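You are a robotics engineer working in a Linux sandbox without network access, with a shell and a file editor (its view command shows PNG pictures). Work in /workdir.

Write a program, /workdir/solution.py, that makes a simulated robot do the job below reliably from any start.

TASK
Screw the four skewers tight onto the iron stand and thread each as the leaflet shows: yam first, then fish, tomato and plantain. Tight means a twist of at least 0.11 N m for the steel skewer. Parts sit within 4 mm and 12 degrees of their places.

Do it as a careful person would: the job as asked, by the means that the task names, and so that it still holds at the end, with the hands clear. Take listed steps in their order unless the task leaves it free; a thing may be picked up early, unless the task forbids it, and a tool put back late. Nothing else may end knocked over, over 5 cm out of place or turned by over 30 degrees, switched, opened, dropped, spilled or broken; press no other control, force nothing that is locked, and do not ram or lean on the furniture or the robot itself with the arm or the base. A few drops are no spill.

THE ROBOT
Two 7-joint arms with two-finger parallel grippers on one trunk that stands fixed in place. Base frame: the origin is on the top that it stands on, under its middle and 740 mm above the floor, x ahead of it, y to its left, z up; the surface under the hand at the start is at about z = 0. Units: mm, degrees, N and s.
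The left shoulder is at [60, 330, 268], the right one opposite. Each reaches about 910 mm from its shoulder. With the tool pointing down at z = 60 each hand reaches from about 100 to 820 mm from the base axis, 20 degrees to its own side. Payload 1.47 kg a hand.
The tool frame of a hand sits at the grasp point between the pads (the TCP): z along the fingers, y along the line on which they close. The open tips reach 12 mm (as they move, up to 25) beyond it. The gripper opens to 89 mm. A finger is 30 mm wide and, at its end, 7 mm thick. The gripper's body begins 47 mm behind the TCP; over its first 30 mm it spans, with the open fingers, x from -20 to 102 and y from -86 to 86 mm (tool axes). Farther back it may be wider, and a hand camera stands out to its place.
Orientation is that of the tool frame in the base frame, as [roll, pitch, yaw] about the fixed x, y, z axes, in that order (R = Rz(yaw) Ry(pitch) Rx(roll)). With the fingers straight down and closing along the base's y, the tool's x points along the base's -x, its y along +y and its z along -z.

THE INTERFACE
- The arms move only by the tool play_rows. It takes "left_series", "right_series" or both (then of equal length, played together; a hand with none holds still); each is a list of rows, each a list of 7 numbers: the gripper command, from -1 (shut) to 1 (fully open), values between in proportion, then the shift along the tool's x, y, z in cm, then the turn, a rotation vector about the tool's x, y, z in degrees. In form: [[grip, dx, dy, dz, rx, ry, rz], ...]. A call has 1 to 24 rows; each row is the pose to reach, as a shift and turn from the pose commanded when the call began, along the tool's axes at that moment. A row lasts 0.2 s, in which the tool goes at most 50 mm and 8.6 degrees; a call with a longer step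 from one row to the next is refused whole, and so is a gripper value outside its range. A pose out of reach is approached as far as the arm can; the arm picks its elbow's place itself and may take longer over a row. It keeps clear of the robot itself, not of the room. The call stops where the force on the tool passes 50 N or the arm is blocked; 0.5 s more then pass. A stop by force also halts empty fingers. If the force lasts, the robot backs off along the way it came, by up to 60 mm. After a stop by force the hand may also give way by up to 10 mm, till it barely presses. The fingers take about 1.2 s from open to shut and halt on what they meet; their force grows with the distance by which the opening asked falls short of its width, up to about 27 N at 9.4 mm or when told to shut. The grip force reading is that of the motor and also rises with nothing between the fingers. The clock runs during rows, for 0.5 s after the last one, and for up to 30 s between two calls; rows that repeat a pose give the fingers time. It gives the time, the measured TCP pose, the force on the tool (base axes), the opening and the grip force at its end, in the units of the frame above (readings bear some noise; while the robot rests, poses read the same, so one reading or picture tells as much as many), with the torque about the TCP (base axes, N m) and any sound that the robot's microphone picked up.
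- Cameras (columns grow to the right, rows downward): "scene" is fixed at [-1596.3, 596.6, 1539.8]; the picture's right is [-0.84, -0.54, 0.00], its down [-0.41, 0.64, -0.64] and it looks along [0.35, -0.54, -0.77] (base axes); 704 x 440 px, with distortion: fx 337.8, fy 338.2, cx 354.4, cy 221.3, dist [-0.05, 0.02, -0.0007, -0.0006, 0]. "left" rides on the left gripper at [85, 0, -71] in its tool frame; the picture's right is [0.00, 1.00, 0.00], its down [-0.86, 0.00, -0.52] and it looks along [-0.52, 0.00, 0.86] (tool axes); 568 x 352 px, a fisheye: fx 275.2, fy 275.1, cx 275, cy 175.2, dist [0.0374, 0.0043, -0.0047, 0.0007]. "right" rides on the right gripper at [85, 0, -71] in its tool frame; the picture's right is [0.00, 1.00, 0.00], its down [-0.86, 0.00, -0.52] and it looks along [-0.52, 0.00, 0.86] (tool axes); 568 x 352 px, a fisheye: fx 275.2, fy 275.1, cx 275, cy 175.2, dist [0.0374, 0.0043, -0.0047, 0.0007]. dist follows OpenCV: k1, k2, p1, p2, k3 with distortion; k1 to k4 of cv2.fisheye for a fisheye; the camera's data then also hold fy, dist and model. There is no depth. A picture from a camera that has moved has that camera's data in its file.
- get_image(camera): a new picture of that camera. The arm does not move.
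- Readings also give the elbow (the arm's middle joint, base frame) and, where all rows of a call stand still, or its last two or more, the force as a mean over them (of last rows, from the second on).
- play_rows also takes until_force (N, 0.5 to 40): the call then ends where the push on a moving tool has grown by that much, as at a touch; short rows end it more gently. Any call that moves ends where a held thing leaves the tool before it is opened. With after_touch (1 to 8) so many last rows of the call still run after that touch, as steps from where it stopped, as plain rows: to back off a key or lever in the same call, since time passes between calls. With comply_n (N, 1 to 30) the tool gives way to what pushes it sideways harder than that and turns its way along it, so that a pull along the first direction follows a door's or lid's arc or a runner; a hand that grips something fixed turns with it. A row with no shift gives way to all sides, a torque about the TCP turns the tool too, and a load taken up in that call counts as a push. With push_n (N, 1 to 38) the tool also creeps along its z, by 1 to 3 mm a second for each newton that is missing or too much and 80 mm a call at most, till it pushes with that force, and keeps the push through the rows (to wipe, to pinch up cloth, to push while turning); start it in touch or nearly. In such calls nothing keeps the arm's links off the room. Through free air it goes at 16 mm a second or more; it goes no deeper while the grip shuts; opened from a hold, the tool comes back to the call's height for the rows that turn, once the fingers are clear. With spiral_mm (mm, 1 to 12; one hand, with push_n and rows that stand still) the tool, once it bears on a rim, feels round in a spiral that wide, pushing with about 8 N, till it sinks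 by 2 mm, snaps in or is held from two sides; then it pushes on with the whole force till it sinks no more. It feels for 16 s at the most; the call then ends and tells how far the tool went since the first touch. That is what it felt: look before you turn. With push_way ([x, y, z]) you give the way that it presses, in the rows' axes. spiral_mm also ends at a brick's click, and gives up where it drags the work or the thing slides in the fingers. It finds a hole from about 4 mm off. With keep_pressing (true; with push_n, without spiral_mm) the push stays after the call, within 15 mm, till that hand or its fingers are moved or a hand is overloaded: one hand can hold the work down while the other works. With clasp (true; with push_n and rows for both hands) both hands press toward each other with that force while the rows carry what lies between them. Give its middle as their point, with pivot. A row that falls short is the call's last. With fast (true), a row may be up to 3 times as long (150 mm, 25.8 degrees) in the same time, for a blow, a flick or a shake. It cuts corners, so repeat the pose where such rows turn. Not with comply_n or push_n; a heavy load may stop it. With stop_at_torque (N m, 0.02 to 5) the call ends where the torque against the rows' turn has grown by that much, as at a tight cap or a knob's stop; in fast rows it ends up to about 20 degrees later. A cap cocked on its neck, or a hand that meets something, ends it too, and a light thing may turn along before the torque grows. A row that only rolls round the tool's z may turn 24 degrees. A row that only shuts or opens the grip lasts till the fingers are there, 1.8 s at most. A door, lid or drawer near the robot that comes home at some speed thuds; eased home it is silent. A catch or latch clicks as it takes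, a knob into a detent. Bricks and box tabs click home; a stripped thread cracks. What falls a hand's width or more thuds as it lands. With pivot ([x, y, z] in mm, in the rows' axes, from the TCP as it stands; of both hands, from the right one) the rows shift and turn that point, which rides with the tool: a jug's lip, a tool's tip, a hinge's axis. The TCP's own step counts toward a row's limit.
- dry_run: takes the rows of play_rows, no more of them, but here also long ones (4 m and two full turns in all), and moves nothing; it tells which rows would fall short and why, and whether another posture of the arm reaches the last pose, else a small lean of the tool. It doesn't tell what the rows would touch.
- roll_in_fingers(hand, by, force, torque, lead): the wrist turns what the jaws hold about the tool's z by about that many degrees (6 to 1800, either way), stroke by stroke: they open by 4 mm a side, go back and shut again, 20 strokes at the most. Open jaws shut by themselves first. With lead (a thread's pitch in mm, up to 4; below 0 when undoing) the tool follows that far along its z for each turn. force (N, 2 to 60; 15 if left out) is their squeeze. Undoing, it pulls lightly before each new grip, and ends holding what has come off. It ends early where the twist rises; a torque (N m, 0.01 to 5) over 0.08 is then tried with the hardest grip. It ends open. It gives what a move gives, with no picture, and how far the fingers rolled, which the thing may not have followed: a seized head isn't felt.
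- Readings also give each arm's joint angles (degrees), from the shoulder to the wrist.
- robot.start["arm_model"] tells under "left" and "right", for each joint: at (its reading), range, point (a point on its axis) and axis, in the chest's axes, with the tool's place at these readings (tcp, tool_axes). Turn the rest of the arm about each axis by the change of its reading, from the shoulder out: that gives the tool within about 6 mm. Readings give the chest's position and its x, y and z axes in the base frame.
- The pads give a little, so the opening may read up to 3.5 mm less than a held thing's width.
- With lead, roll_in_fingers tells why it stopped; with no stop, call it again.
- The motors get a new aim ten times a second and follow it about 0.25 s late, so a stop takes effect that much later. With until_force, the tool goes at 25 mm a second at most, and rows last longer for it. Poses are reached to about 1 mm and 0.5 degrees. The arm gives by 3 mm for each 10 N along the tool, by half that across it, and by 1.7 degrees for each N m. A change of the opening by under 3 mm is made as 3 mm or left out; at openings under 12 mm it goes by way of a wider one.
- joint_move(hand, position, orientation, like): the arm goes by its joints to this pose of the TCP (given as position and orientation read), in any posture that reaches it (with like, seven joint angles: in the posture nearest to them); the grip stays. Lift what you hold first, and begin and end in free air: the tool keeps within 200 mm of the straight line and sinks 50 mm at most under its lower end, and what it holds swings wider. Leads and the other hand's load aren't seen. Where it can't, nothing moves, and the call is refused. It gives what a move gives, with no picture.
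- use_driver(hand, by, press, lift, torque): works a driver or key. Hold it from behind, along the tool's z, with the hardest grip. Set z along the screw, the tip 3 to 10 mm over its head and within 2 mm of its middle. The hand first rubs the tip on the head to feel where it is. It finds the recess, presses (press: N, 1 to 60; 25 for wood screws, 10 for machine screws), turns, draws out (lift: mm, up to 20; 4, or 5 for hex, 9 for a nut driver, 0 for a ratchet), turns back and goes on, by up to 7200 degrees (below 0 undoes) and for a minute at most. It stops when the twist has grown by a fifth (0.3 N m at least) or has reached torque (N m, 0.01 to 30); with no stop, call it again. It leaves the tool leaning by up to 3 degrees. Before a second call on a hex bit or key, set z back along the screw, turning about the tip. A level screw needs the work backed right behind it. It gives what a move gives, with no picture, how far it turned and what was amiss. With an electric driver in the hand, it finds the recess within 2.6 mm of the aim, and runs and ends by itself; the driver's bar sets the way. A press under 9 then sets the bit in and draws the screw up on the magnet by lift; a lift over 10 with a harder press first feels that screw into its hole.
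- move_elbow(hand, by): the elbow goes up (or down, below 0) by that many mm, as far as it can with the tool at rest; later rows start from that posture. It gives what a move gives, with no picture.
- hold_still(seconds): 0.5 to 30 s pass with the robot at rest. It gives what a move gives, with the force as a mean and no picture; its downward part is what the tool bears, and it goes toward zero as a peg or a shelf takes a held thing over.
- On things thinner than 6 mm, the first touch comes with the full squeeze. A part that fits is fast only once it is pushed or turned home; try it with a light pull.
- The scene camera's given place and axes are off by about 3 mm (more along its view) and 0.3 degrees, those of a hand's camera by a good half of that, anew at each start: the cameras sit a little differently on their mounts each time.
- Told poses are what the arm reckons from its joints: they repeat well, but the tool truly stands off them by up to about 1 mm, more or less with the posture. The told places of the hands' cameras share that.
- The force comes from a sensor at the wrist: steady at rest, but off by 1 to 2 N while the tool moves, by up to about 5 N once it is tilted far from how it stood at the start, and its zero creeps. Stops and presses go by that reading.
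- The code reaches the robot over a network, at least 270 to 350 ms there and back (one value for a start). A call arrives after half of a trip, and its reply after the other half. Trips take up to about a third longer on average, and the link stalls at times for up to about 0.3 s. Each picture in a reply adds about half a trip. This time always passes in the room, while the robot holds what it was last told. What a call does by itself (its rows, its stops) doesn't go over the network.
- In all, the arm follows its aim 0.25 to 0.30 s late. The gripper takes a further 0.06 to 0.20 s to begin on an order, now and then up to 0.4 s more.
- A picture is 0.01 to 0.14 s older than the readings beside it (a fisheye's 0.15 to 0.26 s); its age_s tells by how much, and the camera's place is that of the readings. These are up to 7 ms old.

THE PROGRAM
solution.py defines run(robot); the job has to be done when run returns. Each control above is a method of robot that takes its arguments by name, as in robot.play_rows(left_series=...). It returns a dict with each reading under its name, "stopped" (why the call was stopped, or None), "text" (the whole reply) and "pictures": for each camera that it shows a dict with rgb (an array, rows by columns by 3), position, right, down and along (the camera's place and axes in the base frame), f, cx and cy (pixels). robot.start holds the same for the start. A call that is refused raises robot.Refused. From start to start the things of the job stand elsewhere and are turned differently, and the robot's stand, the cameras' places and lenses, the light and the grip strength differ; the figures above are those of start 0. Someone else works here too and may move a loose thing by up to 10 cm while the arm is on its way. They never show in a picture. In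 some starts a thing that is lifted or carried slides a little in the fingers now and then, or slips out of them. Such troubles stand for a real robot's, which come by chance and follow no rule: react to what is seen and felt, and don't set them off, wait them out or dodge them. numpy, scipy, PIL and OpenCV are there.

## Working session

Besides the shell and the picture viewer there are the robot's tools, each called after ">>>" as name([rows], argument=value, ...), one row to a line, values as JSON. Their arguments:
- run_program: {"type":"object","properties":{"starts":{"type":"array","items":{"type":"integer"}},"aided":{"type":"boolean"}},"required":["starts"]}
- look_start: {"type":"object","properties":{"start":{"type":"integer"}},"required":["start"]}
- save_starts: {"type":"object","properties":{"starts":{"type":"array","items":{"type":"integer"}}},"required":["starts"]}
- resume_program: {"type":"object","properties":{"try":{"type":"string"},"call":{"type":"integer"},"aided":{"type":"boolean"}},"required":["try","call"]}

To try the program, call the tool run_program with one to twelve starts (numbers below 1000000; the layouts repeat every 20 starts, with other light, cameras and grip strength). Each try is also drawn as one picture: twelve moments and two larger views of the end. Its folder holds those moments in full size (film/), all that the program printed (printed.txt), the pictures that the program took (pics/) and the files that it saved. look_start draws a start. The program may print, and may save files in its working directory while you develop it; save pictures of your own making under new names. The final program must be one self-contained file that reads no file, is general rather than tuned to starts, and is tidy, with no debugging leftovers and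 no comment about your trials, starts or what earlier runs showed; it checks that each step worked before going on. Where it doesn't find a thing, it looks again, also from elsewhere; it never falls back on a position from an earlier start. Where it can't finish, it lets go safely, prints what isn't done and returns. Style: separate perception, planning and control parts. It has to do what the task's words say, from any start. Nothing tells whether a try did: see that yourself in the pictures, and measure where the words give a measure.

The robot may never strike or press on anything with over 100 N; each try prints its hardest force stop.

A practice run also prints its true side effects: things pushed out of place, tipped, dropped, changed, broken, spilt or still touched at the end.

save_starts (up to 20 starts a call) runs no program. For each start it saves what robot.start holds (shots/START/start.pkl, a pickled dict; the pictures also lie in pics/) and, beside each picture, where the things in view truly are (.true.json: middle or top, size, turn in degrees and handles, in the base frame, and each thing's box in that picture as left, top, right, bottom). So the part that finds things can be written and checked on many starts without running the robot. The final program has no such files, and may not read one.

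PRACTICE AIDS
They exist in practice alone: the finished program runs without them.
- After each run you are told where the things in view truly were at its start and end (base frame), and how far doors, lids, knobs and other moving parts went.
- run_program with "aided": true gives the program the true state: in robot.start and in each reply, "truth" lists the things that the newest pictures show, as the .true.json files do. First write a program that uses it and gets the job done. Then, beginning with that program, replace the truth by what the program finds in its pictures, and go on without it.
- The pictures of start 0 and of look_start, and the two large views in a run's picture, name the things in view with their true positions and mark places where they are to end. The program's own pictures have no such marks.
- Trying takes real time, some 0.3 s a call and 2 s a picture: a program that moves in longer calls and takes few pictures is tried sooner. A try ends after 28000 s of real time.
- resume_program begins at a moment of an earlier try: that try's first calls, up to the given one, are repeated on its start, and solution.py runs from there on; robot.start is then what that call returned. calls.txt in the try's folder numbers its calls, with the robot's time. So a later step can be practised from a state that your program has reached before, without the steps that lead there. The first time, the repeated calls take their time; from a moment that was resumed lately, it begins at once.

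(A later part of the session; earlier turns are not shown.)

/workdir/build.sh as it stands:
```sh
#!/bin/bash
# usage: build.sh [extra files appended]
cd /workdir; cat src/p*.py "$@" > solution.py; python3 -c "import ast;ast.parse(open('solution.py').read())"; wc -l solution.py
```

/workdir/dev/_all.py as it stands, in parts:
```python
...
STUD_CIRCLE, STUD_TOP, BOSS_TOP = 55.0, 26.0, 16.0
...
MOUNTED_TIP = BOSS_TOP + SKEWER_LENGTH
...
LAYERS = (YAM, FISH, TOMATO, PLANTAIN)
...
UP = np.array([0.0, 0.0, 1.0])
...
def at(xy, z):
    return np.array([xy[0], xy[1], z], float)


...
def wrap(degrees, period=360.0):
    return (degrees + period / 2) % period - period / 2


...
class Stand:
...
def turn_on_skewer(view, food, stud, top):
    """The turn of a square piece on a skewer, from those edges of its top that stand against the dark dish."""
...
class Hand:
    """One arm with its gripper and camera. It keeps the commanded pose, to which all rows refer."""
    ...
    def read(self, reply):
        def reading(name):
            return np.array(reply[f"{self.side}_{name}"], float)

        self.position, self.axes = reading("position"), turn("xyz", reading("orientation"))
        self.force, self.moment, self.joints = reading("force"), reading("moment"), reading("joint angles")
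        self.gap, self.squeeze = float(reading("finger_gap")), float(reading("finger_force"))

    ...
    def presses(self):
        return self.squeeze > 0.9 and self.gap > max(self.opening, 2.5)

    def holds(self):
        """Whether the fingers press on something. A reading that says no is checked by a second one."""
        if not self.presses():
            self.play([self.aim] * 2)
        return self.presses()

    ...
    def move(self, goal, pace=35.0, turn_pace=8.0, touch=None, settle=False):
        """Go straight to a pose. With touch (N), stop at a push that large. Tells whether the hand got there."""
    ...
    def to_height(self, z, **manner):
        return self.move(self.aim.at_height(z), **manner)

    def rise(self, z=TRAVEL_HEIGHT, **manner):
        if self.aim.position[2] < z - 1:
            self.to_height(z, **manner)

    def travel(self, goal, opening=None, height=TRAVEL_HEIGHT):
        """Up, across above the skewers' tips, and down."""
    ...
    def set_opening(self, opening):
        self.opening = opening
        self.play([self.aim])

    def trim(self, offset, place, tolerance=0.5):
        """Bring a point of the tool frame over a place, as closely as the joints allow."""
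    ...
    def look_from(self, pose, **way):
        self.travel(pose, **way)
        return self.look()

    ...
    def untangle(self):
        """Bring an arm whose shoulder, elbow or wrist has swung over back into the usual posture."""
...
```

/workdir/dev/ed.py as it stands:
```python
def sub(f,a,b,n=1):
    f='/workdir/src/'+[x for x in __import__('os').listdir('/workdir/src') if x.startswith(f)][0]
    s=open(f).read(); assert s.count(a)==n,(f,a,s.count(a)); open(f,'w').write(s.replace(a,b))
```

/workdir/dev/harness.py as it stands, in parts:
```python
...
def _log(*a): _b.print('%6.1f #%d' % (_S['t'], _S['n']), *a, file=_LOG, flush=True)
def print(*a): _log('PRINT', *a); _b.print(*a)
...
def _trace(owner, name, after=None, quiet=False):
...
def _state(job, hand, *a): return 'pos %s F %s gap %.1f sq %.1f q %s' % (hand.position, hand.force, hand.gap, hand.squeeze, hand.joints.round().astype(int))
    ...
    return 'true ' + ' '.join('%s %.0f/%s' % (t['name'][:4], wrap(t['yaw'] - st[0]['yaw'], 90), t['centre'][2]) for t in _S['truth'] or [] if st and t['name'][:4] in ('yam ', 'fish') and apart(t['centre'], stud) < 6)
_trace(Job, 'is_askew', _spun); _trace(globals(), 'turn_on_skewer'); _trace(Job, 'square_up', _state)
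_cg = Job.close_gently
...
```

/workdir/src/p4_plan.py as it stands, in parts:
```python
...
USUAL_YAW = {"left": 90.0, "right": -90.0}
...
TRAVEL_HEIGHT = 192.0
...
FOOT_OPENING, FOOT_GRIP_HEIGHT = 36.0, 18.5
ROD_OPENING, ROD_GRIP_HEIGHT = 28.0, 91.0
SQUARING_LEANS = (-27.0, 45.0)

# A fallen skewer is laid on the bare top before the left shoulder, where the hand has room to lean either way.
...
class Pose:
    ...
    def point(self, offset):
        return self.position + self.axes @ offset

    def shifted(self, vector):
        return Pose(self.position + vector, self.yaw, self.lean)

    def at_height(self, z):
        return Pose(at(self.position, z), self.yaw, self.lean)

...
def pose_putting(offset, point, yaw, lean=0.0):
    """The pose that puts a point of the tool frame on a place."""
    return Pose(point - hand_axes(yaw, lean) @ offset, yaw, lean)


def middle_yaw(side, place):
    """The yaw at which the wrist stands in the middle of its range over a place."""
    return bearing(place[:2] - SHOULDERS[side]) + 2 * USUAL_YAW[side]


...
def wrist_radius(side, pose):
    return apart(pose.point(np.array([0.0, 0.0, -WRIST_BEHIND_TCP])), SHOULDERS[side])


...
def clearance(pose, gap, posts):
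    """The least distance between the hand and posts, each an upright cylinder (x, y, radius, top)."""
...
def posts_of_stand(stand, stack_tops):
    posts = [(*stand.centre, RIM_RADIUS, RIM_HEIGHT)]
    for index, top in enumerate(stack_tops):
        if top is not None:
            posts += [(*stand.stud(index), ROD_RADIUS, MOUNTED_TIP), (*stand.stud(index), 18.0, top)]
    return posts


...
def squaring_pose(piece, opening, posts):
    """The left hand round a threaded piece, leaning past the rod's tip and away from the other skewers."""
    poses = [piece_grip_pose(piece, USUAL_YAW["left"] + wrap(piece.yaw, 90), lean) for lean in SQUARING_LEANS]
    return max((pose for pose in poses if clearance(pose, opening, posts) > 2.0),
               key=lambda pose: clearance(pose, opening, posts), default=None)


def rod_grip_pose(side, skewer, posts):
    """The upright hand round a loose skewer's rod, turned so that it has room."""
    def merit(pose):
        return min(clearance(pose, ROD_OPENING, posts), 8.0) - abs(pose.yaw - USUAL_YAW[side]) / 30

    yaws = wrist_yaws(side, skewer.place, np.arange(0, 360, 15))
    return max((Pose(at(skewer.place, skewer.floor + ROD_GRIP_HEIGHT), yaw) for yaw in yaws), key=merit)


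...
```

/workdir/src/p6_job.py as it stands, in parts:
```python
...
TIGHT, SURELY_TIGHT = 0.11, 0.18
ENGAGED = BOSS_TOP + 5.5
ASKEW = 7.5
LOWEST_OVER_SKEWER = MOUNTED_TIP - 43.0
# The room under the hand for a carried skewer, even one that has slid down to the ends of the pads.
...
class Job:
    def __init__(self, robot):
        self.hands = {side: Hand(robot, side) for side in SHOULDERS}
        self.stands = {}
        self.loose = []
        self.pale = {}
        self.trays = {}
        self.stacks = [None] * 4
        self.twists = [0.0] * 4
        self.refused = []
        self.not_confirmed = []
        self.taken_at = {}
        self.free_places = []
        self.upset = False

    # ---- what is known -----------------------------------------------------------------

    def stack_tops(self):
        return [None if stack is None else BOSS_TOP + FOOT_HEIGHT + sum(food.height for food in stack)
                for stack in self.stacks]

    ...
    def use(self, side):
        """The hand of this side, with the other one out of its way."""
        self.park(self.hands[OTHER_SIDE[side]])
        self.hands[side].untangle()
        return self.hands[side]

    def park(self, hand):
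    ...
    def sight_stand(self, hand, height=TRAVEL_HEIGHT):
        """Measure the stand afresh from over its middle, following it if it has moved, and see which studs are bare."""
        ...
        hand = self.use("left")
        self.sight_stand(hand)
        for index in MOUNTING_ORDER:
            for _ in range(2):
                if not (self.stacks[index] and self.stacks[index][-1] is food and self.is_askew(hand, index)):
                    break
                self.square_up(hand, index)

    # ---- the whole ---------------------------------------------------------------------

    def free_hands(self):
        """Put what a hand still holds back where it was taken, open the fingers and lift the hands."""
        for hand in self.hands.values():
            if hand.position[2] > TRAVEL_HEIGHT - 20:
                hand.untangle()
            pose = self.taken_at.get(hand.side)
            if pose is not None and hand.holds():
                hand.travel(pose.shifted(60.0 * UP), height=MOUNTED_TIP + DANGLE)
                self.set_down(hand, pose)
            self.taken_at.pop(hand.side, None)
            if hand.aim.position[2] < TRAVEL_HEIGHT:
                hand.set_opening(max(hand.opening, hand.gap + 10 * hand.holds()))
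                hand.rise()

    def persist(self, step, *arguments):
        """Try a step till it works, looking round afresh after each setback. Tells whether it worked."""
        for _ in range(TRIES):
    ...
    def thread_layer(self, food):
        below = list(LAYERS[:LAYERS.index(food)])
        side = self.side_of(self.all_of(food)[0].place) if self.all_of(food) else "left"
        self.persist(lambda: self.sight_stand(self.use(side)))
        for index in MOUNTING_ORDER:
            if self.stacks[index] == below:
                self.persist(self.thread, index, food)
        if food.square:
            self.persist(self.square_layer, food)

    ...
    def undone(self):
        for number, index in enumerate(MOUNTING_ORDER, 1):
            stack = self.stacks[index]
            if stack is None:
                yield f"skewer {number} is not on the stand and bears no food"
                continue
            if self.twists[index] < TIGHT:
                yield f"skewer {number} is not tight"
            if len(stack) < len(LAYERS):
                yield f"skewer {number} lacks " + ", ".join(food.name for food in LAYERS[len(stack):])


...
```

>>> run_program(starts=[520,521,527,535], aided=true)

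```text
start 520: the program ran to its end; ended at 1425 s after 771 calls; force stops 0; side effects: none; picture: runs/046_start520/film.png
truly, at the start (base frame, mm): iron skewer stand middle [247.0, -154.0, 13.0], turned -84.0 degrees; yam chunk middle [209.0, 202.0, 15.0], turned -90.0 degrees; fish chunk middle [198.0, -312.0, 15.0], turned -90.0 degrees; cherry tomato middle [198.0, -378.0, 17.0], turned -90.0 degrees; plantain chunk middle [273.0, 202.0, 14.0], turned -90.0 degrees; yam chunk middle [209.0, 144.0, 15.0], turned -90.0 degrees; fish chunk middle [256.0, -312.0, 15.0], turned -90.0 degrees; cherry tomato middle [256.0, -378.0, 17.0], turned -90.0 degrees; plantain chunk middle [273.0, 144.0, 14.0], turned -90.0 degrees; yam chunk middle [209.0, 86.0, 15.0], turned -90.0 degrees; fish chunk middle [314.0, -312.0, 15.0], turned -90.0 degrees; cherry tomato middle [314.0, -378.0, 17.0], turned -90.0 degrees; plantain chunk middle [273.0, 86.0, 14.0], turned -90.0 degrees; yam chunk middle [209.0, 28.0, 15.0], turned -90.0 degrees; fish chunk middle [372.0, -312.0, 15.0], turned -90.0 degrees; cherry tomato middle [372.0, -378.0, 17.0], turned -90.0 degrees
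truly, at the end (base frame, mm): iron skewer stand middle [247.0, -154.0, 13.0], turned -84.0 degrees; yam chunk middle [282.0, -111.0, 43.0], turned -96.0 degrees; fish chunk middle [281.0, -111.0, 65.0], turned -72.0 degrees; cherry tomato middle [198.0, -378.0, 17.0], turned -90.0 degrees; plantain chunk middle [272.0, 203.0, 14.0], turned -90.0 degrees; yam chunk middle [203.0, -119.0, 43.0], turned -46.0 degrees; fish chunk middle [203.0, -119.0, 65.0], turned -123.0 degrees; cherry tomato middle [256.0, -378.0, 17.0], turned -90.0 degrees; plantain chunk middle [272.0, 145.0, 14.0], turned -90.0 degrees; yam chunk middle [290.0, -188.0, 43.0], turned -100.0 degrees; fish chunk middle [290.0, -188.0, 65.0], turned -65.0 degrees; cherry tomato middle [314.0, -378.0, 17.0], turned -90.0 degrees; plantain chunk middle [272.0, 87.0, 14.0], turned -90.0 degrees; yam chunk middle [212.0, -197.0, 43.0], turned -71.0 degrees; fish chunk middle [212.0, -197.0, 65.0], turned -102.0 degrees; cherry tomato middle [372.0, -378.0, 17.0], turned -90.0 degrees
Setback: the left hand stands off its pose.
Setback: the left hand fell short of its pose.
Setback: the left hand fell short of its pose.
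Setback: the left hand fell short of its pose.
Setback: the left hand fell short of its pose.
Setback: the left hand fell short of its pose.
Setback: the left hand fell short of its pose.
Setback: the left hand fell short of its pose.
Setback: the left hand fell short of its pose.
Setback: the left hand fell short of its pose.
Not done: skewer 1 lacks tomato, plantain; skewer 2 lacks tomato, plantain; skewer 3 lacks tomato, plantain; skewer 4 lacks tomato, plantain.

start 521: the program ran to its end; ended at 1136 s after 599 calls; force stops 0; side effects: none; picture: runs/046_start521/film.png
truly, at the start (base frame, mm): iron skewer stand middle [351.0, -168.0, 13.0], turned -90.0 degrees; yam chunk middle [259.0, 152.0, 15.0], turned -90.0 degrees; fish chunk middle [248.0, -362.0, 15.0], turned -90.0 degrees; cherry tomato middle [248.0, -428.0, 17.0], turned -90.0 degrees; plantain chunk middle [323.0, 152.0, 14.0], turned -90.0 degrees; yam chunk middle [259.0, 94.0, 15.0], turned -90.0 degrees; fish chunk middle [306.0, -362.0, 15.0], turned -90.0 degrees; cherry tomato middle [306.0, -428.0, 17.0], turned -90.0 degrees; plantain chunk middle [323.0, 94.0, 14.0], turned -90.0 degrees; yam chunk middle [259.0, 36.0, 15.0], turned -90.0 degrees; fish chunk middle [364.0, -362.0, 15.0], turned -90.0 degrees; cherry tomato middle [364.0, -428.0, 17.0], turned -90.0 degrees; plantain chunk middle [323.0, 36.0, 14.0], turned -90.0 degrees; yam chunk middle [259.0, -22.0, 15.0], turned -90.0 degrees; fish chunk middle [422.0, -362.0, 15.0], turned -90.0 degrees; cherry tomato middle [422.0, -428.0, 17.0], turned -90.0 degrees
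truly, at the end (base frame, mm): iron skewer stand middle [350.0, -168.0, 13.0], turned -90.0 degrees; yam chunk middle [390.0, -130.0, 43.0], turned -99.0 degrees; fish chunk middle [389.0, -129.0, 65.0], turned -79.0 degrees; cherry tomato middle [248.0, -428.0, 17.0], turned -90.0 degrees; plantain chunk middle [321.0, 153.0, 14.0], turned -90.0 degrees; yam chunk middle [311.0, -129.0, 43.0], turned -54.0 degrees; fish chunk middle [311.0, -129.0, 65.0], turned -127.0 degrees; cherry tomato middle [306.0, -428.0, 17.0], turned -90.0 degrees; plantain chunk middle [321.0, 95.0, 14.0], turned -90.0 degrees; yam chunk middle [390.0, -208.0, 43.0], turned -110.0 degrees; fish chunk middle [389.0, -207.0, 65.0], turned -66.0 degrees; cherry tomato middle [364.0, -428.0, 17.0], turned -90.0 degrees; plantain chunk middle [322.0, 37.0, 14.0], turned -90.0 degrees; yam chunk middle [312.0, -207.0, 43.0], turned -75.0 degrees; fish chunk middle [311.0, -207.0, 65.0], turned -105.0 degrees; cherry tomato middle [422.0, -428.0, 17.0], turned -90.0 degrees
Setback: the left hand fell short of its pose.
Setback: the left hand fell short of its pose.
Setback: the left hand fell short of its pose.
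Setback: the left hand fell short of its pose.
Setback: the left hand fell short of its pose.
Setback: the left hand fell short of its pose.
Setback: the left hand fell short of its pose.
Setback: the left hand fell short of its pose.
Setback: the left hand stands off its pose.
Setback: the left hand fell short of its pose.
Setback: the left hand fell short of its pose.
Setback: the left hand fell short of its pose.
Setback: the left hand fell short of its pose.
Stopped: the left hand fell short of its pose.
Not done: skewer 1 lacks tomato, plantain; skewer 2 lacks tomato, plantain; skewer 3 lacks tomato, plantain; skewer 4 lacks tomato, plantain.

start 527: the program ran to its end; ended at 1107 s after 593 calls; force stops 0; side effects: none; picture: runs/046_start527/film.png
truly, at the start (base frame, mm): iron skewer stand middle [267.0, -183.0, 13.0], turned 77.0 degrees; yam chunk middle [209.0, 152.0, 15.0], turned -90.0 degrees; fish chunk middle [196.0, -357.0, 15.0], turned -91.0 degrees; cherry tomato middle [195.0, -423.0, 17.0], turned -91.0 degrees; plantain chunk middle [273.0, 152.0, 14.0], turned -90.0 degrees; yam chunk middle [209.0, 94.0, 15.0], turned -90.0 degrees; fish chunk middle [254.0, -358.0, 15.0], turned -91.0 degrees; cherry tomato middle [252.0, -424.0, 17.0], turned -91.0 degrees; plantain chunk middle [273.0, 94.0, 14.0], turned -90.0 degrees; yam chunk middle [209.0, 36.0, 15.0], turned -90.0 degrees; fish chunk middle [312.0, -359.0, 15.0], turned -91.0 degrees; cherry tomato middle [310.0, -425.0, 17.0], turned -91.0 degrees; plantain chunk middle [273.0, 36.0, 14.0], turned -90.0 degrees; yam chunk middle [209.0, -22.0, 15.0], turned -90.0 degrees; fish chunk middle [370.0, -360.0, 15.0], turned -91.0 degrees; cherry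 tomato middle [368.0, -426.0, 17.0], turned -91.0 degrees
truly, at the end (base frame, mm): iron skewer stand middle [267.0, -182.0, 13.0], turned 76.0 degrees; yam chunk middle [238.0, -135.0, 43.0], turned -82.0 degrees; fish chunk middle [314.0, -153.0, 65.0], turned -94.0 degrees; cherry tomato middle [195.0, -423.0, 17.0], turned -91.0 degrees; plantain chunk middle [272.0, 152.0, 14.0], turned -90.0 degrees; yam chunk middle [295.0, -229.0, 43.0], turned -130.0 degrees; fish chunk middle [237.0, -135.0, 65.0], turned -140.0 degrees; cherry tomato middle [253.0, -424.0, 17.0], turned -91.0 degrees; plantain chunk middle [273.0, 94.0, 14.0], turned -90.0 degrees; yam chunk middle [219.0, -211.0, 43.0], turned -90.0 degrees; fish chunk middle [295.0, -229.0, 65.0], turned -79.0 degrees; cherry tomato middle [310.0, -425.0, 17.0], turned -91.0 degrees; plantain chunk middle [273.0, 36.0, 14.0], turned -90.0 degrees; yam chunk middle [314.0, -153.0, 43.0], turned -116.0 degrees; fish chunk middle [220.0, -211.0, 65.0], turned -117.0 degrees; cherry tomato middle [368.0, -426.0, 17.0], turned -91.0 degrees
Setback: the left hand fell short of its pose.
Setback: the left hand fell short of its pose.
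Setback: the left hand fell short of its pose.
Setback: the left hand fell short of its pose.
Setback: the left hand fell short of its pose.
Setback: the left hand fell short of its pose.
Setback: the left hand fell short of its pose.
Setback: the left hand fell short of its pose.
Setback: the left hand fell short of its pose.
Setback: the left hand fell short of its pose.
Setback: the fingers closed on no fish.
Setback: the left hand fell short of its pose.
Setback: the left hand fell short of its pose.
Setback: the left hand fell short of its pose.
Setback: the left hand fell short of its pose.
Setback: the left hand fell short of its pose.
Stopped: the left hand fell short of its pose.
Not done: skewer 1 lacks tomato, plantain; skewer 2 lacks tomato, plantain; skewer 3 lacks tomato, plantain; skewer 4 lacks tomato, plantain.

start 535: the program ran to its end; ended at 1032 s after 528 calls; force stops 0; side effects: none; picture: runs/046_start535/film.png
truly, at the start (base frame, mm): iron skewer stand middle [326.0, -195.0, 13.0], turned -85.0 degrees; yam chunk middle [259.0, 152.0, 15.0], turned -90.0 degrees; fish chunk middle [248.0, -362.0, 15.0], turned -90.0 degrees; cherry tomato middle [248.0, -428.0, 17.0], turned -90.0 degrees; plantain chunk middle [323.0, 152.0, 14.0], turned -90.0 degrees; yam chunk middle [259.0, 94.0, 15.0], turned -90.0 degrees; fish chunk middle [306.0, -362.0, 15.0], turned -90.0 degrees; cherry tomato middle [306.0, -428.0, 17.0], turned -90.0 degrees; plantain chunk middle [323.0, 94.0, 14.0], turned -90.0 degrees; yam chunk middle [259.0, 36.0, 15.0], turned -90.0 degrees; fish chunk middle [364.0, -362.0, 15.0], turned -90.0 degrees; cherry tomato middle [364.0, -428.0, 17.0], turned -90.0 degrees; plantain chunk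 middle [323.0, 36.0, 14.0], turned -90.0 degrees; yam chunk middle [259.0, -22.0, 15.0], turned -90.0 degrees; fish chunk middle [422.0, -362.0, 15.0], turned -90.0 degrees; cherry tomato middle [422.0, -428.0, 17.0], turned -90.0 degrees
truly, at the end (base frame, mm): iron skewer stand middle [326.0, -195.0, 13.0], turned -85.0 degrees; yam chunk middle [362.0, -153.0, 43.0], turned -97.0 degrees; fish chunk middle [361.0, -153.0, 65.0], turned -72.0 degrees; cherry tomato middle [248.0, -428.0, 17.0], turned -90.0 degrees; plantain chunk middle [321.0, 153.0, 14.0], turned -90.0 degrees; yam chunk middle [284.0, -160.0, 43.0], turned -49.0 degrees; fish chunk middle [284.0, -160.0, 65.0], turned -122.0 degrees; cherry tomato middle [306.0, -428.0, 17.0], turned -90.0 degrees; plantain chunk middle [322.0, 95.0, 14.0], turned -90.0 degrees; yam chunk middle [369.0, -230.0, 43.0], turned -104.0 degrees; fish chunk middle [369.0, -230.0, 65.0], turned -62.0 degrees; cherry tomato middle [364.0, -428.0, 17.0], turned -90.0 degrees; plantain chunk middle [322.0, 37.0, 14.0], turned -90.0 degrees; yam chunk middle [291.0, -238.0, 43.0], turned -67.0 degrees; fish chunk middle [291.0, -237.0, 65.0], turned -97.0 degrees; cherry tomato middle [422.0, -428.0, 17.0], turned -90.0 degrees
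Setback: the left hand fell short of its pose.
Setback: the left hand fell short of its pose.
Setback: the left hand fell short of its pose.
Setback: the left hand fell short of its pose.
Setback: the left hand fell short of its pose.
Setback: the left hand fell short of its pose.
Setback: the left hand fell short of its pose.
Setback: the left hand fell short of its pose.
Setback: the left hand fell short of its pose.
Setback: the left hand fell short of its pose.
Setback: the left hand fell short of its pose.
Setback: the left hand fell short of its pose.
Setback: the left hand fell short of its pose.
Setback: the left hand fell short of its pose.
Stopped: the left hand fell short of its pose.
Not done: skewer 1 lacks tomato, plantain; skewer 2 lacks tomato, plantain; skewer 3 lacks tomato, plantain; skewer 4 lacks tomato, plantain.
```

```bash
cd /workdir; for s in 535 527; do grep -n "is_askew\|square_up\|squeezed\|PRINT\|TEXT\|STOP\|move_elbow\|joint_move" runs/046_start$s/log.txt | sed -n '3,26p' | cut -c1-210; echo; done
```

```text
26: 396.5 #194 move_elbow left [ 37.  28.  32.  90. -16.  67. -89.] [326.6, -195.3, 192.3]
27: 396.5 #194 TEXT left hand out of reach, approached as far as the arm can: row 1
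81: 803.2 #399 is_askew (left, 2) -> True true yam  18/43.0
82: 805.7 #400 TEXT left hand out of reach, approached as far as the arm can: row 4 (row 4: the arm is stretched; short by 4.0 mm and 8.0 degrees)
83: 805.7 #400 PRINT Setback: the left hand fell short of its pose.
84: 807.2 #401 TEXT left hand out of reach, approached as far as the arm can: row 1 (row 1: the arm is stretched; short by 13.0 mm and 0.0 degrees)
85: 807.2 #401 PRINT Setback: the left hand fell short of its pose.
86: 808.3 #402 TEXT left hand out of reach, approached as far as the arm can: row 1 (row 1: the arm is stretched; short by 13.0 mm and 0.0 degrees)
87: 808.3 #402 PRINT Setback: the left hand fell short of its pose.
88: 809.6 #403 TEXT left hand out of reach, approached as far as the arm can: row 1 (row 1: the arm is stretched; short by 28.0 mm and 0.0 degrees)
89: 809.6 #403 PRINT Setback: the left hand fell short of its pose.
90: 810.8 #404 TEXT left hand out of reach, approached as far as the arm can: row 1 (row 1: the arm is stretched; short by 25.0 mm and 0.0 degrees)
91: 810.8 #404 PRINT Setback: the left hand fell short of its pose.
92: 812.1 #405 TEXT left hand out of reach, approached as far as the arm can: row 1 (row 1: the arm is stretched; short by 22.0 mm and 0.0 degrees)
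93: 812.1 #405 PRINT Setback: the left hand fell short of its pose.
94: 813.2 #406 TEXT left hand out of reach, approached as far as the arm can: row 1 (row 1: the arm is stretched; short by 18.0 mm and 0.0 degrees)
95: 813.2 #406 PRINT Setback: the left hand fell short of its pose.
96: 814.3 #407 TEXT left hand out of reach, approached as far as the arm can: row 1 (row 1: the arm is stretched; short by 14.0 mm and 0.0 degrees)
97: 814.3 #407 PRINT Setback: the left hand fell short of its pose.
98: 815.5 #408 TEXT left hand out of reach, approached as far as the arm can: row 1 (row 1: the arm is stretched; short by 8.0 mm and 0.0 degrees)
99: 815.5 #408 PRINT Setback: the left hand fell short of its pose.
141:1023.4 #522 is_askew (left, 2) -> True true yam  18/43.0 fish -12/65.0
142:1025.8 #523 TEXT left hand out of reach, approached as far as the arm can: row 4 (row 4: the arm is stretched; short by 3.0 mm and 8.0 degrees)
143:1025.8 #523 PRINT Setback: the left hand fell short of its pose.

6:  60.3 #32 move_elbow left [  59.   18.   10.  100.   -3.   62. -110.] [267.7, -183.0, 192.0]
7:  60.3 #32 TEXT left hand out of reach, approached as far as the arm can: row 1
79: 735.8 #373 is_askew (left, 2) -> True true yam  15/43.0
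80: 750.3 #379 squeezed lean -27.0 dF [0.1 0.1 0.2] pos [ 218.2 -217.3   64.6] F [-0.3 -0.8  0.2] gap 31.2 sq 9.8 q [ 92  54 -22  67   5  86 -30]
81: 755.3 #382 square_up (left, 2) -> None pos [ 218.6 -210.   192.4] F [-0.4 -0.5 -0.1] gap 42.8 sq 0.1 q [ 96  22 -26  97  10  64 -23]
83: 756.7 #384 is_askew (left, 2) -> True true yam  15/43.0
84: 769.2 #389 squeezed lean -27.0 dF [0.3 0.  0.8] pos [ 217.6 -217.8   64.3] F [-0.3 -0.4  0.6] gap 31.6 sq 8.7 q [ 92  53 -22  67   5  86 -30]
85: 774.1 #392 square_up (left, 2) -> None pos [ 218.2 -210.4  191.6] F [-0.5 -0.6 -0.2] gap 42.8 sq 0.1 q [ 95  21 -25  98  10  63 -23]
87: 776.0 #394 is_askew (left, 3) -> True true yam  -26/43.0
88: 778.2 #395 TEXT left hand out of reach, approached as far as the arm can: row 4 (row 4: the arm is stretched; short by 1.0 mm and 3.0 degrees)
89: 778.2 #395 PRINT Setback: the left hand fell short of its pose.
90: 781.6 #398 TEXT left hand out of reach, approached as far as the arm can: row 1 (row 1: the arm is stretched; short by 18.0 mm and 0.0 degrees)
91: 781.6 #398 PRINT Setback: the left hand fell short of its pose.
92: 782.8 #399 TEXT left hand out of reach, approached as far as the arm can: row 1 (row 1: the arm is stretched; short by 16.0 mm and 0.0 degrees)
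93: 782.8 #399 PRINT Setback: the left hand fell short of its pose.
94: 783.9 #400 TEXT left hand out of reach, approached as far as the arm can: row 1 (row 1: the arm is stretched; short by 15.0 mm and 0.0 degrees)
95: 783.9 #400 PRINT Setback: the left hand fell short of its pose.
96: 785.0 #401 TEXT left hand out of reach, approached as far as the arm can: row 1 (row 1: the arm is stretched; short by 30.0 mm and 0.0 degrees)
97: 785.0 #401 PRINT Setback: the left hand fell short of its pose.
98: 786.0 #402 TEXT left hand out of reach, approached as far as the arm can: row 1 (row 1: the arm is stretched; short by 25.0 mm and 0.0 degrees)
99: 786.0 #402 PRINT Setback: the left hand fell short of its pose.
100: 787.2 #403 TEXT left hand out of reach, approached as far as the arm can: row 1 (row 1: the arm is stretched; short by 22.0 mm and 0.0 degrees)
101: 787.2 #403 PRINT Setback: the left hand fell short of its pose.
102: 788.2 #404 TEXT left hand out of reach, approached as far as the arm can: row 1 (row 1: the arm is stretched; short by 18.0 mm and 0.0 degrees)
```

```bash
cd /workdir; cp dev/src_before_square/p4_plan.py dev/src_before_square/p6_job.py src/; cat > /tmp/e.py <<'EOF'
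from ed import sub
sub('p4', '''def rod_grip_pose(''', '''def squaring_pose(side, stand, index, floor, spin):
    """The hand round a threaded piece, leaning outward so that the rod passes behind the gripper's body."""
    stud = stand.stud(index)
    outward = wrap(stand.yaw, 90) + (90.0 if stud[1] < stand.centre[1] else -90.0)
    yaw = middle_yaw(side, stud) + wrap(outward - middle_yaw(side, stud))
    return pose_putting(SQUARING_HOLD, at(stud, floor + 15.5), yaw + spin, SQUARING_LEAN)


def squaring_side(stand, index):
    """The right hand, unless its wrist would come too near its shoulder."""
    return "right" if wrist_radius("right", squaring_pose("right", stand, index, 0.0, 0.0)) > 228 else "left"


def rod_grip_pose(''')
sub('p4', '''ROD_OPENING, ROD_GRIP_HEIGHT = 28.0, 91.0
''', '''ROD_OPENING, ROD_GRIP_HEIGHT = 28.0, 91.0
SQUARING_LEAN, SQUARING_HOLD = -16.0, np.array([-9.0, 0.0, 16.0])
''')
sub('p6', '''ENGAGED = BOSS_TOP + 5.5
''', '''ENGAGED = BOSS_TOP + 5.5
ASKEW = 9.0
''')
sub('p6', '''        self.upset = False

    # ---- what is known''', '''        self.askew = set()
        self.in_use = None
        self.upset = False

    # ---- what is known''')
sub('p6', '''        self.hands[side].untangle()
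        return self.hands[side]
''', '''        self.in_use = self.hands[side]
        self.in_use.untangle()
        return self.in_use
''')
sub('p6', '''    # ---- the whole ---''', '''    def spin_of(self, hand, index):
        """How far the topmost piece on a skewer is turned out of square with the stand."""
        stand = self.stands[hand.side]
        view = hand.look_from(Pose(at(stand.stud(index), TRAVEL_HEIGHT), USUAL_YAW[hand.side]))
        yaw = turn_on_skewer(view, self.stacks[index][-1], stand.stud(index), self.stack_tops()[index])
        return wrap(yaw - stand.yaw, 90)

    def turn_back(self, hand, index, spin):
        """Take the topmost piece on a skewer lightly between the pads and undo its spin."""
        stand, food = self.stands[hand.side], self.stacks[index][-1]
        pose = squaring_pose(hand.side, stand, index, self.stack_tops()[index] - food.height, spin)
        above = Pose(at(pose.position, TRAVEL_HEIGHT), pose.yaw)
        hand.travel(above, opening=food.width + 10)
        try:
            hand.move(pose.at_height(MOUNTED_TIP - 10), pace=15)
            if hand.move(pose.shifted(24.0 * UP), pace=5, touch=4.0):
                hand.trim(SQUARING_HOLD, stand.stud(index), 0.7)
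                if hand.to_height(pose.position[2], pace=5, touch=3.0):
                    hand.set_opening(food.width + 2.6)
                    if not hand.presses():
                        hand.set_opening(food.width - 0.6)
                    square = pose_putting(SQUARING_HOLD, hand.aim.point(SQUARING_HOLD), pose.yaw - spin, pose.lean)
                    hand.move(square, turn_pace=2.5)
        finally:
            hand.set_opening(food.width + 10)
            hand.rise(MOUNTED_TIP - 10, pace=15)
            hand.move(Pose(above.position, hand.aim.yaw))

    def square_up(self, index, food):
        """A square piece may spin as it slides down the rod; turn it back if so."""
        spin = self.spin_of(self.in_use, index)
        for _ in range(2):
            if abs(spin) > ASKEW:
                self.askew.add((index, food))
                hand = self.use(squaring_side(self.stands["right"], index))
                self.sight_stand(hand)
                self.turn_back(hand, index, spin)
                spin = self.spin_of(hand, index)
        if abs(spin) <= ASKEW:
            self.askew.discard((index, food))

    # ---- the whole ---''')
sub('p6', '''            if self.stacks[index] == below:
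                self.persist(self.thread, index, food)
''', '''            if self.stacks[index] == below and self.persist(self.thread, index, food) and food.square:
                self.persist(self.square_up, index, food)
''')
sub('p6', '''                hand.set_opening(max(hand.opening, hand.gap + 10 * hand.holds()))
                hand.rise()
''', '''                hand.set_opening(max(hand.opening, hand.gap + 10 * hand.holds()))
                with suppress(Setback):  # A stretched arm gets no higher till its hand is upright.
                    hand.rise()
                hand.move(Pose(at(hand.aim.position, TRAVEL_HEIGHT), hand.aim.yaw))
''')
sub('p6', '''            if len(stack) < len(LAYERS):
''', '''            for food in stack:
                if (index, food) in self.askew:
                    yield f"the {food.name} on skewer {number} sits askew"
            if len(stack) < len(LAYERS):
''')
EOF
cd dev; PYTHONPATH=. python3 /tmp/e.py; cd ..
python3 - <<'EOF'
s=open('dev/harness.py').read(); i=s.index("_trace(Job, 'is_askew'")
s=s[:i]+'''_trace(Job, 'spin_of', _spun); _trace(Job, 'turn_back', _state)
_mv = Hand.move
def _mv2(hand, goal, *a, **k):
    if _S['ctx'][-1:] == ['turn_back'] and k.get('turn_pace'):
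        _log('squeezed', _state(None, hand)); r = _mv(hand, goal, *a, **k); _log('turned', _state(None, hand)); return r
    return _mv(hand, goal, *a, **k)
Hand.move = _mv2
'''
open('dev/harness.py','w').write(s)
EOF
cat > dev/x10.py <<'EOF'


# practice: thread the square pieces askew on purpose
_ty = threading_yaw; _off = [14, -16, 20, -13, -15, 25, -18, 14]
def threading_yaw(side, stand, index, grip_yaw):
    _off.append(_off.pop(0)); return _ty(side, stand, index, grip_yaw) + _off[-1]
_tl = Job.thread_layer
Job.thread_layer = lambda job, food: _tl(job, food) if food.square else None
EOF
cat > dev/t33.py <<'EOF'
from rv import *
for c,yaw in (((247,-154),6),((351,-168),0),((267,-183),-13),((298,-204),0),((324,-194),9),((306,-188),3),((302,-120),0),((326,-195),5)):
    st=Stand(np.array(c,float),yaw); out=[]
    for i in range(4):
        side=squaring_side(st,i); tops=[54]*4; tops[i]=0
        ps=[squaring_pose(side,st,i,32,s) for s in(-20,0,20)]
        out.append('%s y%.0f off%.0f r%.0f-%.0f c%.1f'%(side[0],ps[1].yaw,ps[1].yaw-middle_yaw(side,st.stud(i)),min(wrist_radius(side,p) for p in ps),max(wrist_radius(side,p) for p in ps),min(clearance(p,41,posts_of_stand(st,tops)) for p in ps)))
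    print(c,' | '.join(out))
EOF
cd dev; python3 t33.py; cd ..; ./build.sh dev/harness.py dev/x10.py; awk 'length>120' src/*.py
```

```text
(247, -154) r y-84 off51 r346-383 c0.0 | r y-84 off40 r304-333 c0.0 | l y96 off-10 r620-628 c0.0 | r y-264 off-116 r219-274 c0.0
(351, -168) r y-90 off59 r410-452 c0.0 | r y-90 off51 r357-394 c0.0 | r y-270 off-116 r229-284 c0.0 | r y-270 off-110 r306-361 c0.0
(267, -183) r y-103 off42 r354-385 c0.0 | r y-103 off30 r322-343 c0.0 | l y77 off-29 r621-646 c0.0 | l y77 off-36 r656-686 c0.0
(298, -204) r y-90 off59 r347-389 c0.0 | r y-90 off50 r296-331 c0.0 | l y90 off-19 r671-688 c0.0 | r y-270 off-107 r249-305 c0.0
(324, -194) r y-81 off68 r360-406 c0.0 | r y-81 off62 r300-342 c0.0 | r y-261 off-103 r217-272 c0.0 | r y-261 off-100 r294-349 c0.0
(306, -188) r y-87 off60 r360-402 c0.0 | r y-87 off52 r307-344 c0.0 | l y93 off-18 r663-678 c0.0 | r y-267 off-107 r265-320 c0.0
(302, -120) r y-90 off48 r412-448 c0.0 | r y-90 off39 r369-399 c0.0 | l y90 off-23 r592-610 c0.0 | r y-270 off-121 r270-323 c0.0
(326, -195) r y-85 off65 r366-411 c0.0 | r y-85 off58 r309-349 c0.0 | r y-265 off-107 r210-266 c0.0 | r y-265 off-103 r288-343 c0.0
1792 solution.py
```

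```bash
cd /workdir; cat > /tmp/e.py <<'EOF'
from ed import sub
sub('p6', '''self.turn_back(hand, index, spin)''', '''self.turn_back(hand, index, np.clip(spin, -SQUARING_STROKE, SQUARING_STROKE))''')
sub('p6', '''hand.travel(above, opening=food.width + 10)''', '''hand.travel(above, opening=food.width + 9)''')
sub('p6', '''            hand.set_opening(food.width + 10)''', '''            hand.set_opening(food.width + 9)''')
sub('p6', '''        spin = self.spin_of(self.in_use, index)
        for _ in range(2):''', '''        spin = self.spin_of(self.in_use, index)
        for _ in range(3):''')
sub('p4', '''SQUARING_LEAN, SQUARING_HOLD = -16.0, np''', '''SQUARING_LEAN, SQUARING_STROKE, SQUARING_HOLD = -16.0, 13.0, np''')
EOF
cd dev; PYTHONPATH=. python3 /tmp/e.py; sed -i 's/(-20,0,20)/(-13,0,13)/; s/clearance(p,41/clearance(p,40/' t33.py; python3 t33.py | head -3; cd ..; ./build.sh dev/harness.py dev/x10.py; awk 'length>120' src/*.py
```

```text
(247, -154) r y-84 off51 r354-378 c3.0 | r y-84 off40 r311-329 c3.0 | l y96 off-10 r624-629 c3.0 | r y-264 off-116 r228-264 c3.0
(351, -168) r y-90 off59 r419-447 c3.0 | r y-90 off51 r365-389 c3.0 | r y-270 off-116 r238-274 c3.0 | r y-270 off-110 r315-351 c3.0
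(267, -183) r y-103 off42 r361-382 c3.0 | r y-103 off30 r327-341 c3.0 | l y77 off-29 r628-644 c3.0 | l y77 off-36 r664-683 c3.0
1792 solution.py
```

>>> run_program(starts=[526,527,535], aided=true)

```text
start 526: the program ran to its end; ended at 1370 s after 723 calls; force stops 0; side effects: none; picture: runs/047_start526/film.png
truly, at the start (base frame, mm): iron skewer stand middle [298.0, -204.0, 13.0], turned -90.0 degrees; yam chunk middle [259.0, 152.0, 15.0], turned -90.0 degrees; fish chunk middle [248.0, -362.0, 15.0], turned -90.0 degrees; cherry tomato middle [248.0, -428.0, 17.0], turned -90.0 degrees; plantain chunk middle [323.0, 152.0, 14.0], turned -90.0 degrees; yam chunk middle [259.0, 94.0, 15.0], turned -90.0 degrees; fish chunk middle [306.0, -362.0, 15.0], turned -90.0 degrees; cherry tomato middle [306.0, -428.0, 17.0], turned -90.0 degrees; plantain chunk middle [323.0, 94.0, 14.0], turned -90.0 degrees; yam chunk middle [259.0, 36.0, 15.0], turned -90.0 degrees; fish chunk middle [364.0, -362.0, 15.0], turned -90.0 degrees; cherry tomato middle [364.0, -428.0, 17.0], turned -90.0 degrees; plantain chunk middle [323.0, 36.0, 14.0], turned -90.0 degrees; yam chunk middle [259.0, -22.0, 15.0], turned -90.0 degrees; fish chunk middle [422.0, -362.0, 15.0], turned -90.0 degrees; cherry tomato middle [422.0, -428.0, 17.0], turned -90.0 degrees
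truly, at the end (base frame, mm): iron skewer stand middle [298.0, -203.0, 13.0], turned -91.0 degrees; yam chunk middle [337.0, -165.0, 43.0], turned -91.0 degrees; fish chunk middle [337.0, -165.0, 65.0], turned -80.0 degrees; cherry tomato middle [248.0, -428.0, 17.0], turned -90.0 degrees; plantain chunk middle [321.0, 153.0, 14.0], turned -90.0 degrees; yam chunk middle [260.0, -163.0, 43.0], turned -91.0 degrees; fish chunk middle [259.0, -164.0, 65.0], turned -99.0 degrees; cherry tomato middle [306.0, -428.0, 17.0], turned -90.0 degrees; plantain chunk middle [321.0, 95.0, 14.0], turned -90.0 degrees; yam chunk middle [335.0, -243.0, 43.0], turned -91.0 degrees; fish chunk middle [336.0, -243.0, 65.0], turned -79.0 degrees; cherry tomato middle [364.0, -428.0, 17.0], turned -90.0 degrees; plantain chunk middle [322.0, 37.0, 14.0], turned -90.0 degrees; yam chunk middle [258.0, -242.0, 43.0], turned -88.0 degrees; fish chunk middle [258.0, -241.0, 65.0], turned -102.0 degrees; cherry tomato middle [422.0, -428.0, 17.0], turned -90.0 degrees
Setback: the left hand stopped in row 1 (left hand): the held thing left the tool; the commanded pose is now the measured one.
Setback: the left hand stopped in row 1 (left hand): the held thing left the tool; the commanded pose is now the measured one.
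Setback: the right hand stopped in row 1 (right hand): the held thing left the tool; the commanded pose is now the measured one.
Not done: skewer 1 lacks tomato, plantain; skewer 2 lacks tomato, plantain; skewer 3 lacks tomato, plantain; skewer 4 lacks tomato, plantain.

start 527: the program ran to its end; ended at 1137 s after 611 calls; force stops 0; side effects: none; picture: runs/047_start527/film.png
truly, at the start (base frame, mm): iron skewer stand middle [267.0, -183.0, 13.0], turned 77.0 degrees; yam chunk middle [209.0, 152.0, 15.0], turned -90.0 degrees; fish chunk middle [196.0, -357.0, 15.0], turned -91.0 degrees; cherry tomato middle [195.0, -423.0, 17.0], turned -91.0 degrees; plantain chunk middle [273.0, 152.0, 14.0], turned -90.0 degrees; yam chunk middle [209.0, 94.0, 15.0], turned -90.0 degrees; fish chunk middle [254.0, -358.0, 15.0], turned -91.0 degrees; cherry tomato middle [252.0, -424.0, 17.0], turned -91.0 degrees; plantain chunk middle [273.0, 94.0, 14.0], turned -90.0 degrees; yam chunk middle [209.0, 36.0, 15.0], turned -90.0 degrees; fish chunk middle [312.0, -359.0, 15.0], turned -91.0 degrees; cherry tomato middle [310.0, -425.0, 17.0], turned -91.0 degrees; plantain chunk middle [273.0, 36.0, 14.0], turned -90.0 degrees; yam chunk middle [209.0, -22.0, 15.0], turned -90.0 degrees; fish chunk middle [370.0, -360.0, 15.0], turned -91.0 degrees; cherry tomato middle [368.0, -426.0, 17.0], turned -91.0 degrees
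truly, at the end (base frame, mm): iron skewer stand middle [267.0, -183.0, 13.0], turned 76.0 degrees; yam chunk middle [238.0, -135.0, 43.0], turned -103.0 degrees; fish chunk middle [314.0, -154.0, 65.0], turned -103.0 degrees; cherry tomato middle [195.0, -423.0, 17.0], turned -91.0 degrees; plantain chunk middle [272.0, 153.0, 14.0], turned -90.0 degrees; yam chunk middle [296.0, -229.0, 43.0], turned -111.0 degrees; fish chunk middle [239.0, -135.0, 65.0], turned -121.0 degrees; cherry tomato middle [252.0, -424.0, 17.0], turned -91.0 degrees; plantain chunk middle [272.0, 95.0, 14.0], turned -90.0 degrees; yam chunk middle [221.0, -212.0, 43.0], turned -103.0 degrees; fish chunk middle [296.0, -229.0, 65.0], turned -103.0 degrees; cherry tomato middle [310.0, -425.0, 17.0], turned -91.0 degrees; plantain chunk middle [273.0, 37.0, 14.0], turned -90.0 degrees; yam chunk middle [315.0, -154.0, 43.0], turned -116.0 degrees; fish chunk middle [220.0, -211.0, 65.0], turned -118.0 degrees; cherry tomato middle [368.0, -426.0, 17.0], turned -91.0 degrees
A part is no longer where it was seen; looking for it again.
Not done: skewer 1 lacks tomato, plantain; skewer 2 lacks tomato, plantain; skewer 3 lacks tomato, plantain; skewer 4 lacks tomato, plantain.

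start 535: the program ran to its end; ended at 1308 s after 665 calls; force stops 0; side effects: none; picture: runs/047_start535/film.png
truly, at the start (base frame, mm): iron skewer stand middle [326.0, -195.0, 13.0], turned -85.0 degrees; yam chunk middle [259.0, 152.0, 15.0], turned -90.0 degrees; fish chunk middle [248.0, -362.0, 15.0], turned -90.0 degrees; cherry tomato middle [248.0, -428.0, 17.0], turned -90.0 degrees; plantain chunk middle [323.0, 152.0, 14.0], turned -90.0 degrees; yam chunk middle [259.0, 94.0, 15.0], turned -90.0 degrees; fish chunk middle [306.0, -362.0, 15.0], turned -90.0 degrees; cherry tomato middle [306.0, -428.0, 17.0], turned -90.0 degrees; plantain chunk middle [323.0, 94.0, 14.0], turned -90.0 degrees; yam chunk middle [259.0, 36.0, 15.0], turned -90.0 degrees; fish chunk middle [364.0, -362.0, 15.0], turned -90.0 degrees; cherry tomato middle [364.0, -428.0, 17.0], turned -90.0 degrees; plantain chunk middle [323.0, 36.0, 14.0], turned -90.0 degrees; yam chunk middle [259.0, -22.0, 15.0], turned -90.0 degrees; fish chunk middle [422.0, -362.0, 15.0], turned -90.0 degrees; cherry tomato middle [422.0, -428.0, 17.0], turned -90.0 degrees
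truly, at the end (base frame, mm): iron skewer stand middle [326.0, -196.0, 13.0], turned -85.0 degrees; yam chunk middle [362.0, -153.0, 43.0], turned -85.0 degrees; fish chunk middle [361.0, -153.0, 65.0], turned -81.0 degrees; cherry tomato middle [248.0, -428.0, 17.0], turned -90.0 degrees; plantain chunk middle [321.0, 153.0, 14.0], turned -90.0 degrees; yam chunk middle [284.0, -160.0, 43.0], turned -84.0 degrees; fish chunk middle [284.0, -161.0, 65.0], turned -92.0 degrees; cherry tomato middle [306.0, -428.0, 17.0], turned -90.0 degrees; plantain chunk middle [321.0, 95.0, 14.0], turned -90.0 degrees; yam chunk middle [368.0, -231.0, 43.0], turned -86.0 degrees; fish chunk middle [368.0, -230.0, 65.0], turned -74.0 degrees; cherry tomato middle [364.0, -428.0, 17.0], turned -90.0 degrees; plantain chunk middle [322.0, 37.0, 14.0], turned -90.0 degrees; yam chunk middle [291.0, -238.0, 43.0], turned -80.0 degrees; fish chunk middle [291.0, -238.0, 65.0], turned -97.0 degrees; cherry tomato middle [422.0, -428.0, 17.0], turned -90.0 degrees
Not done: skewer 1 lacks tomato, plantain; skewer 2 lacks tomato, plantain; skewer 3 lacks tomato, plantain; skewer 4 lacks tomato, plantain.
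```

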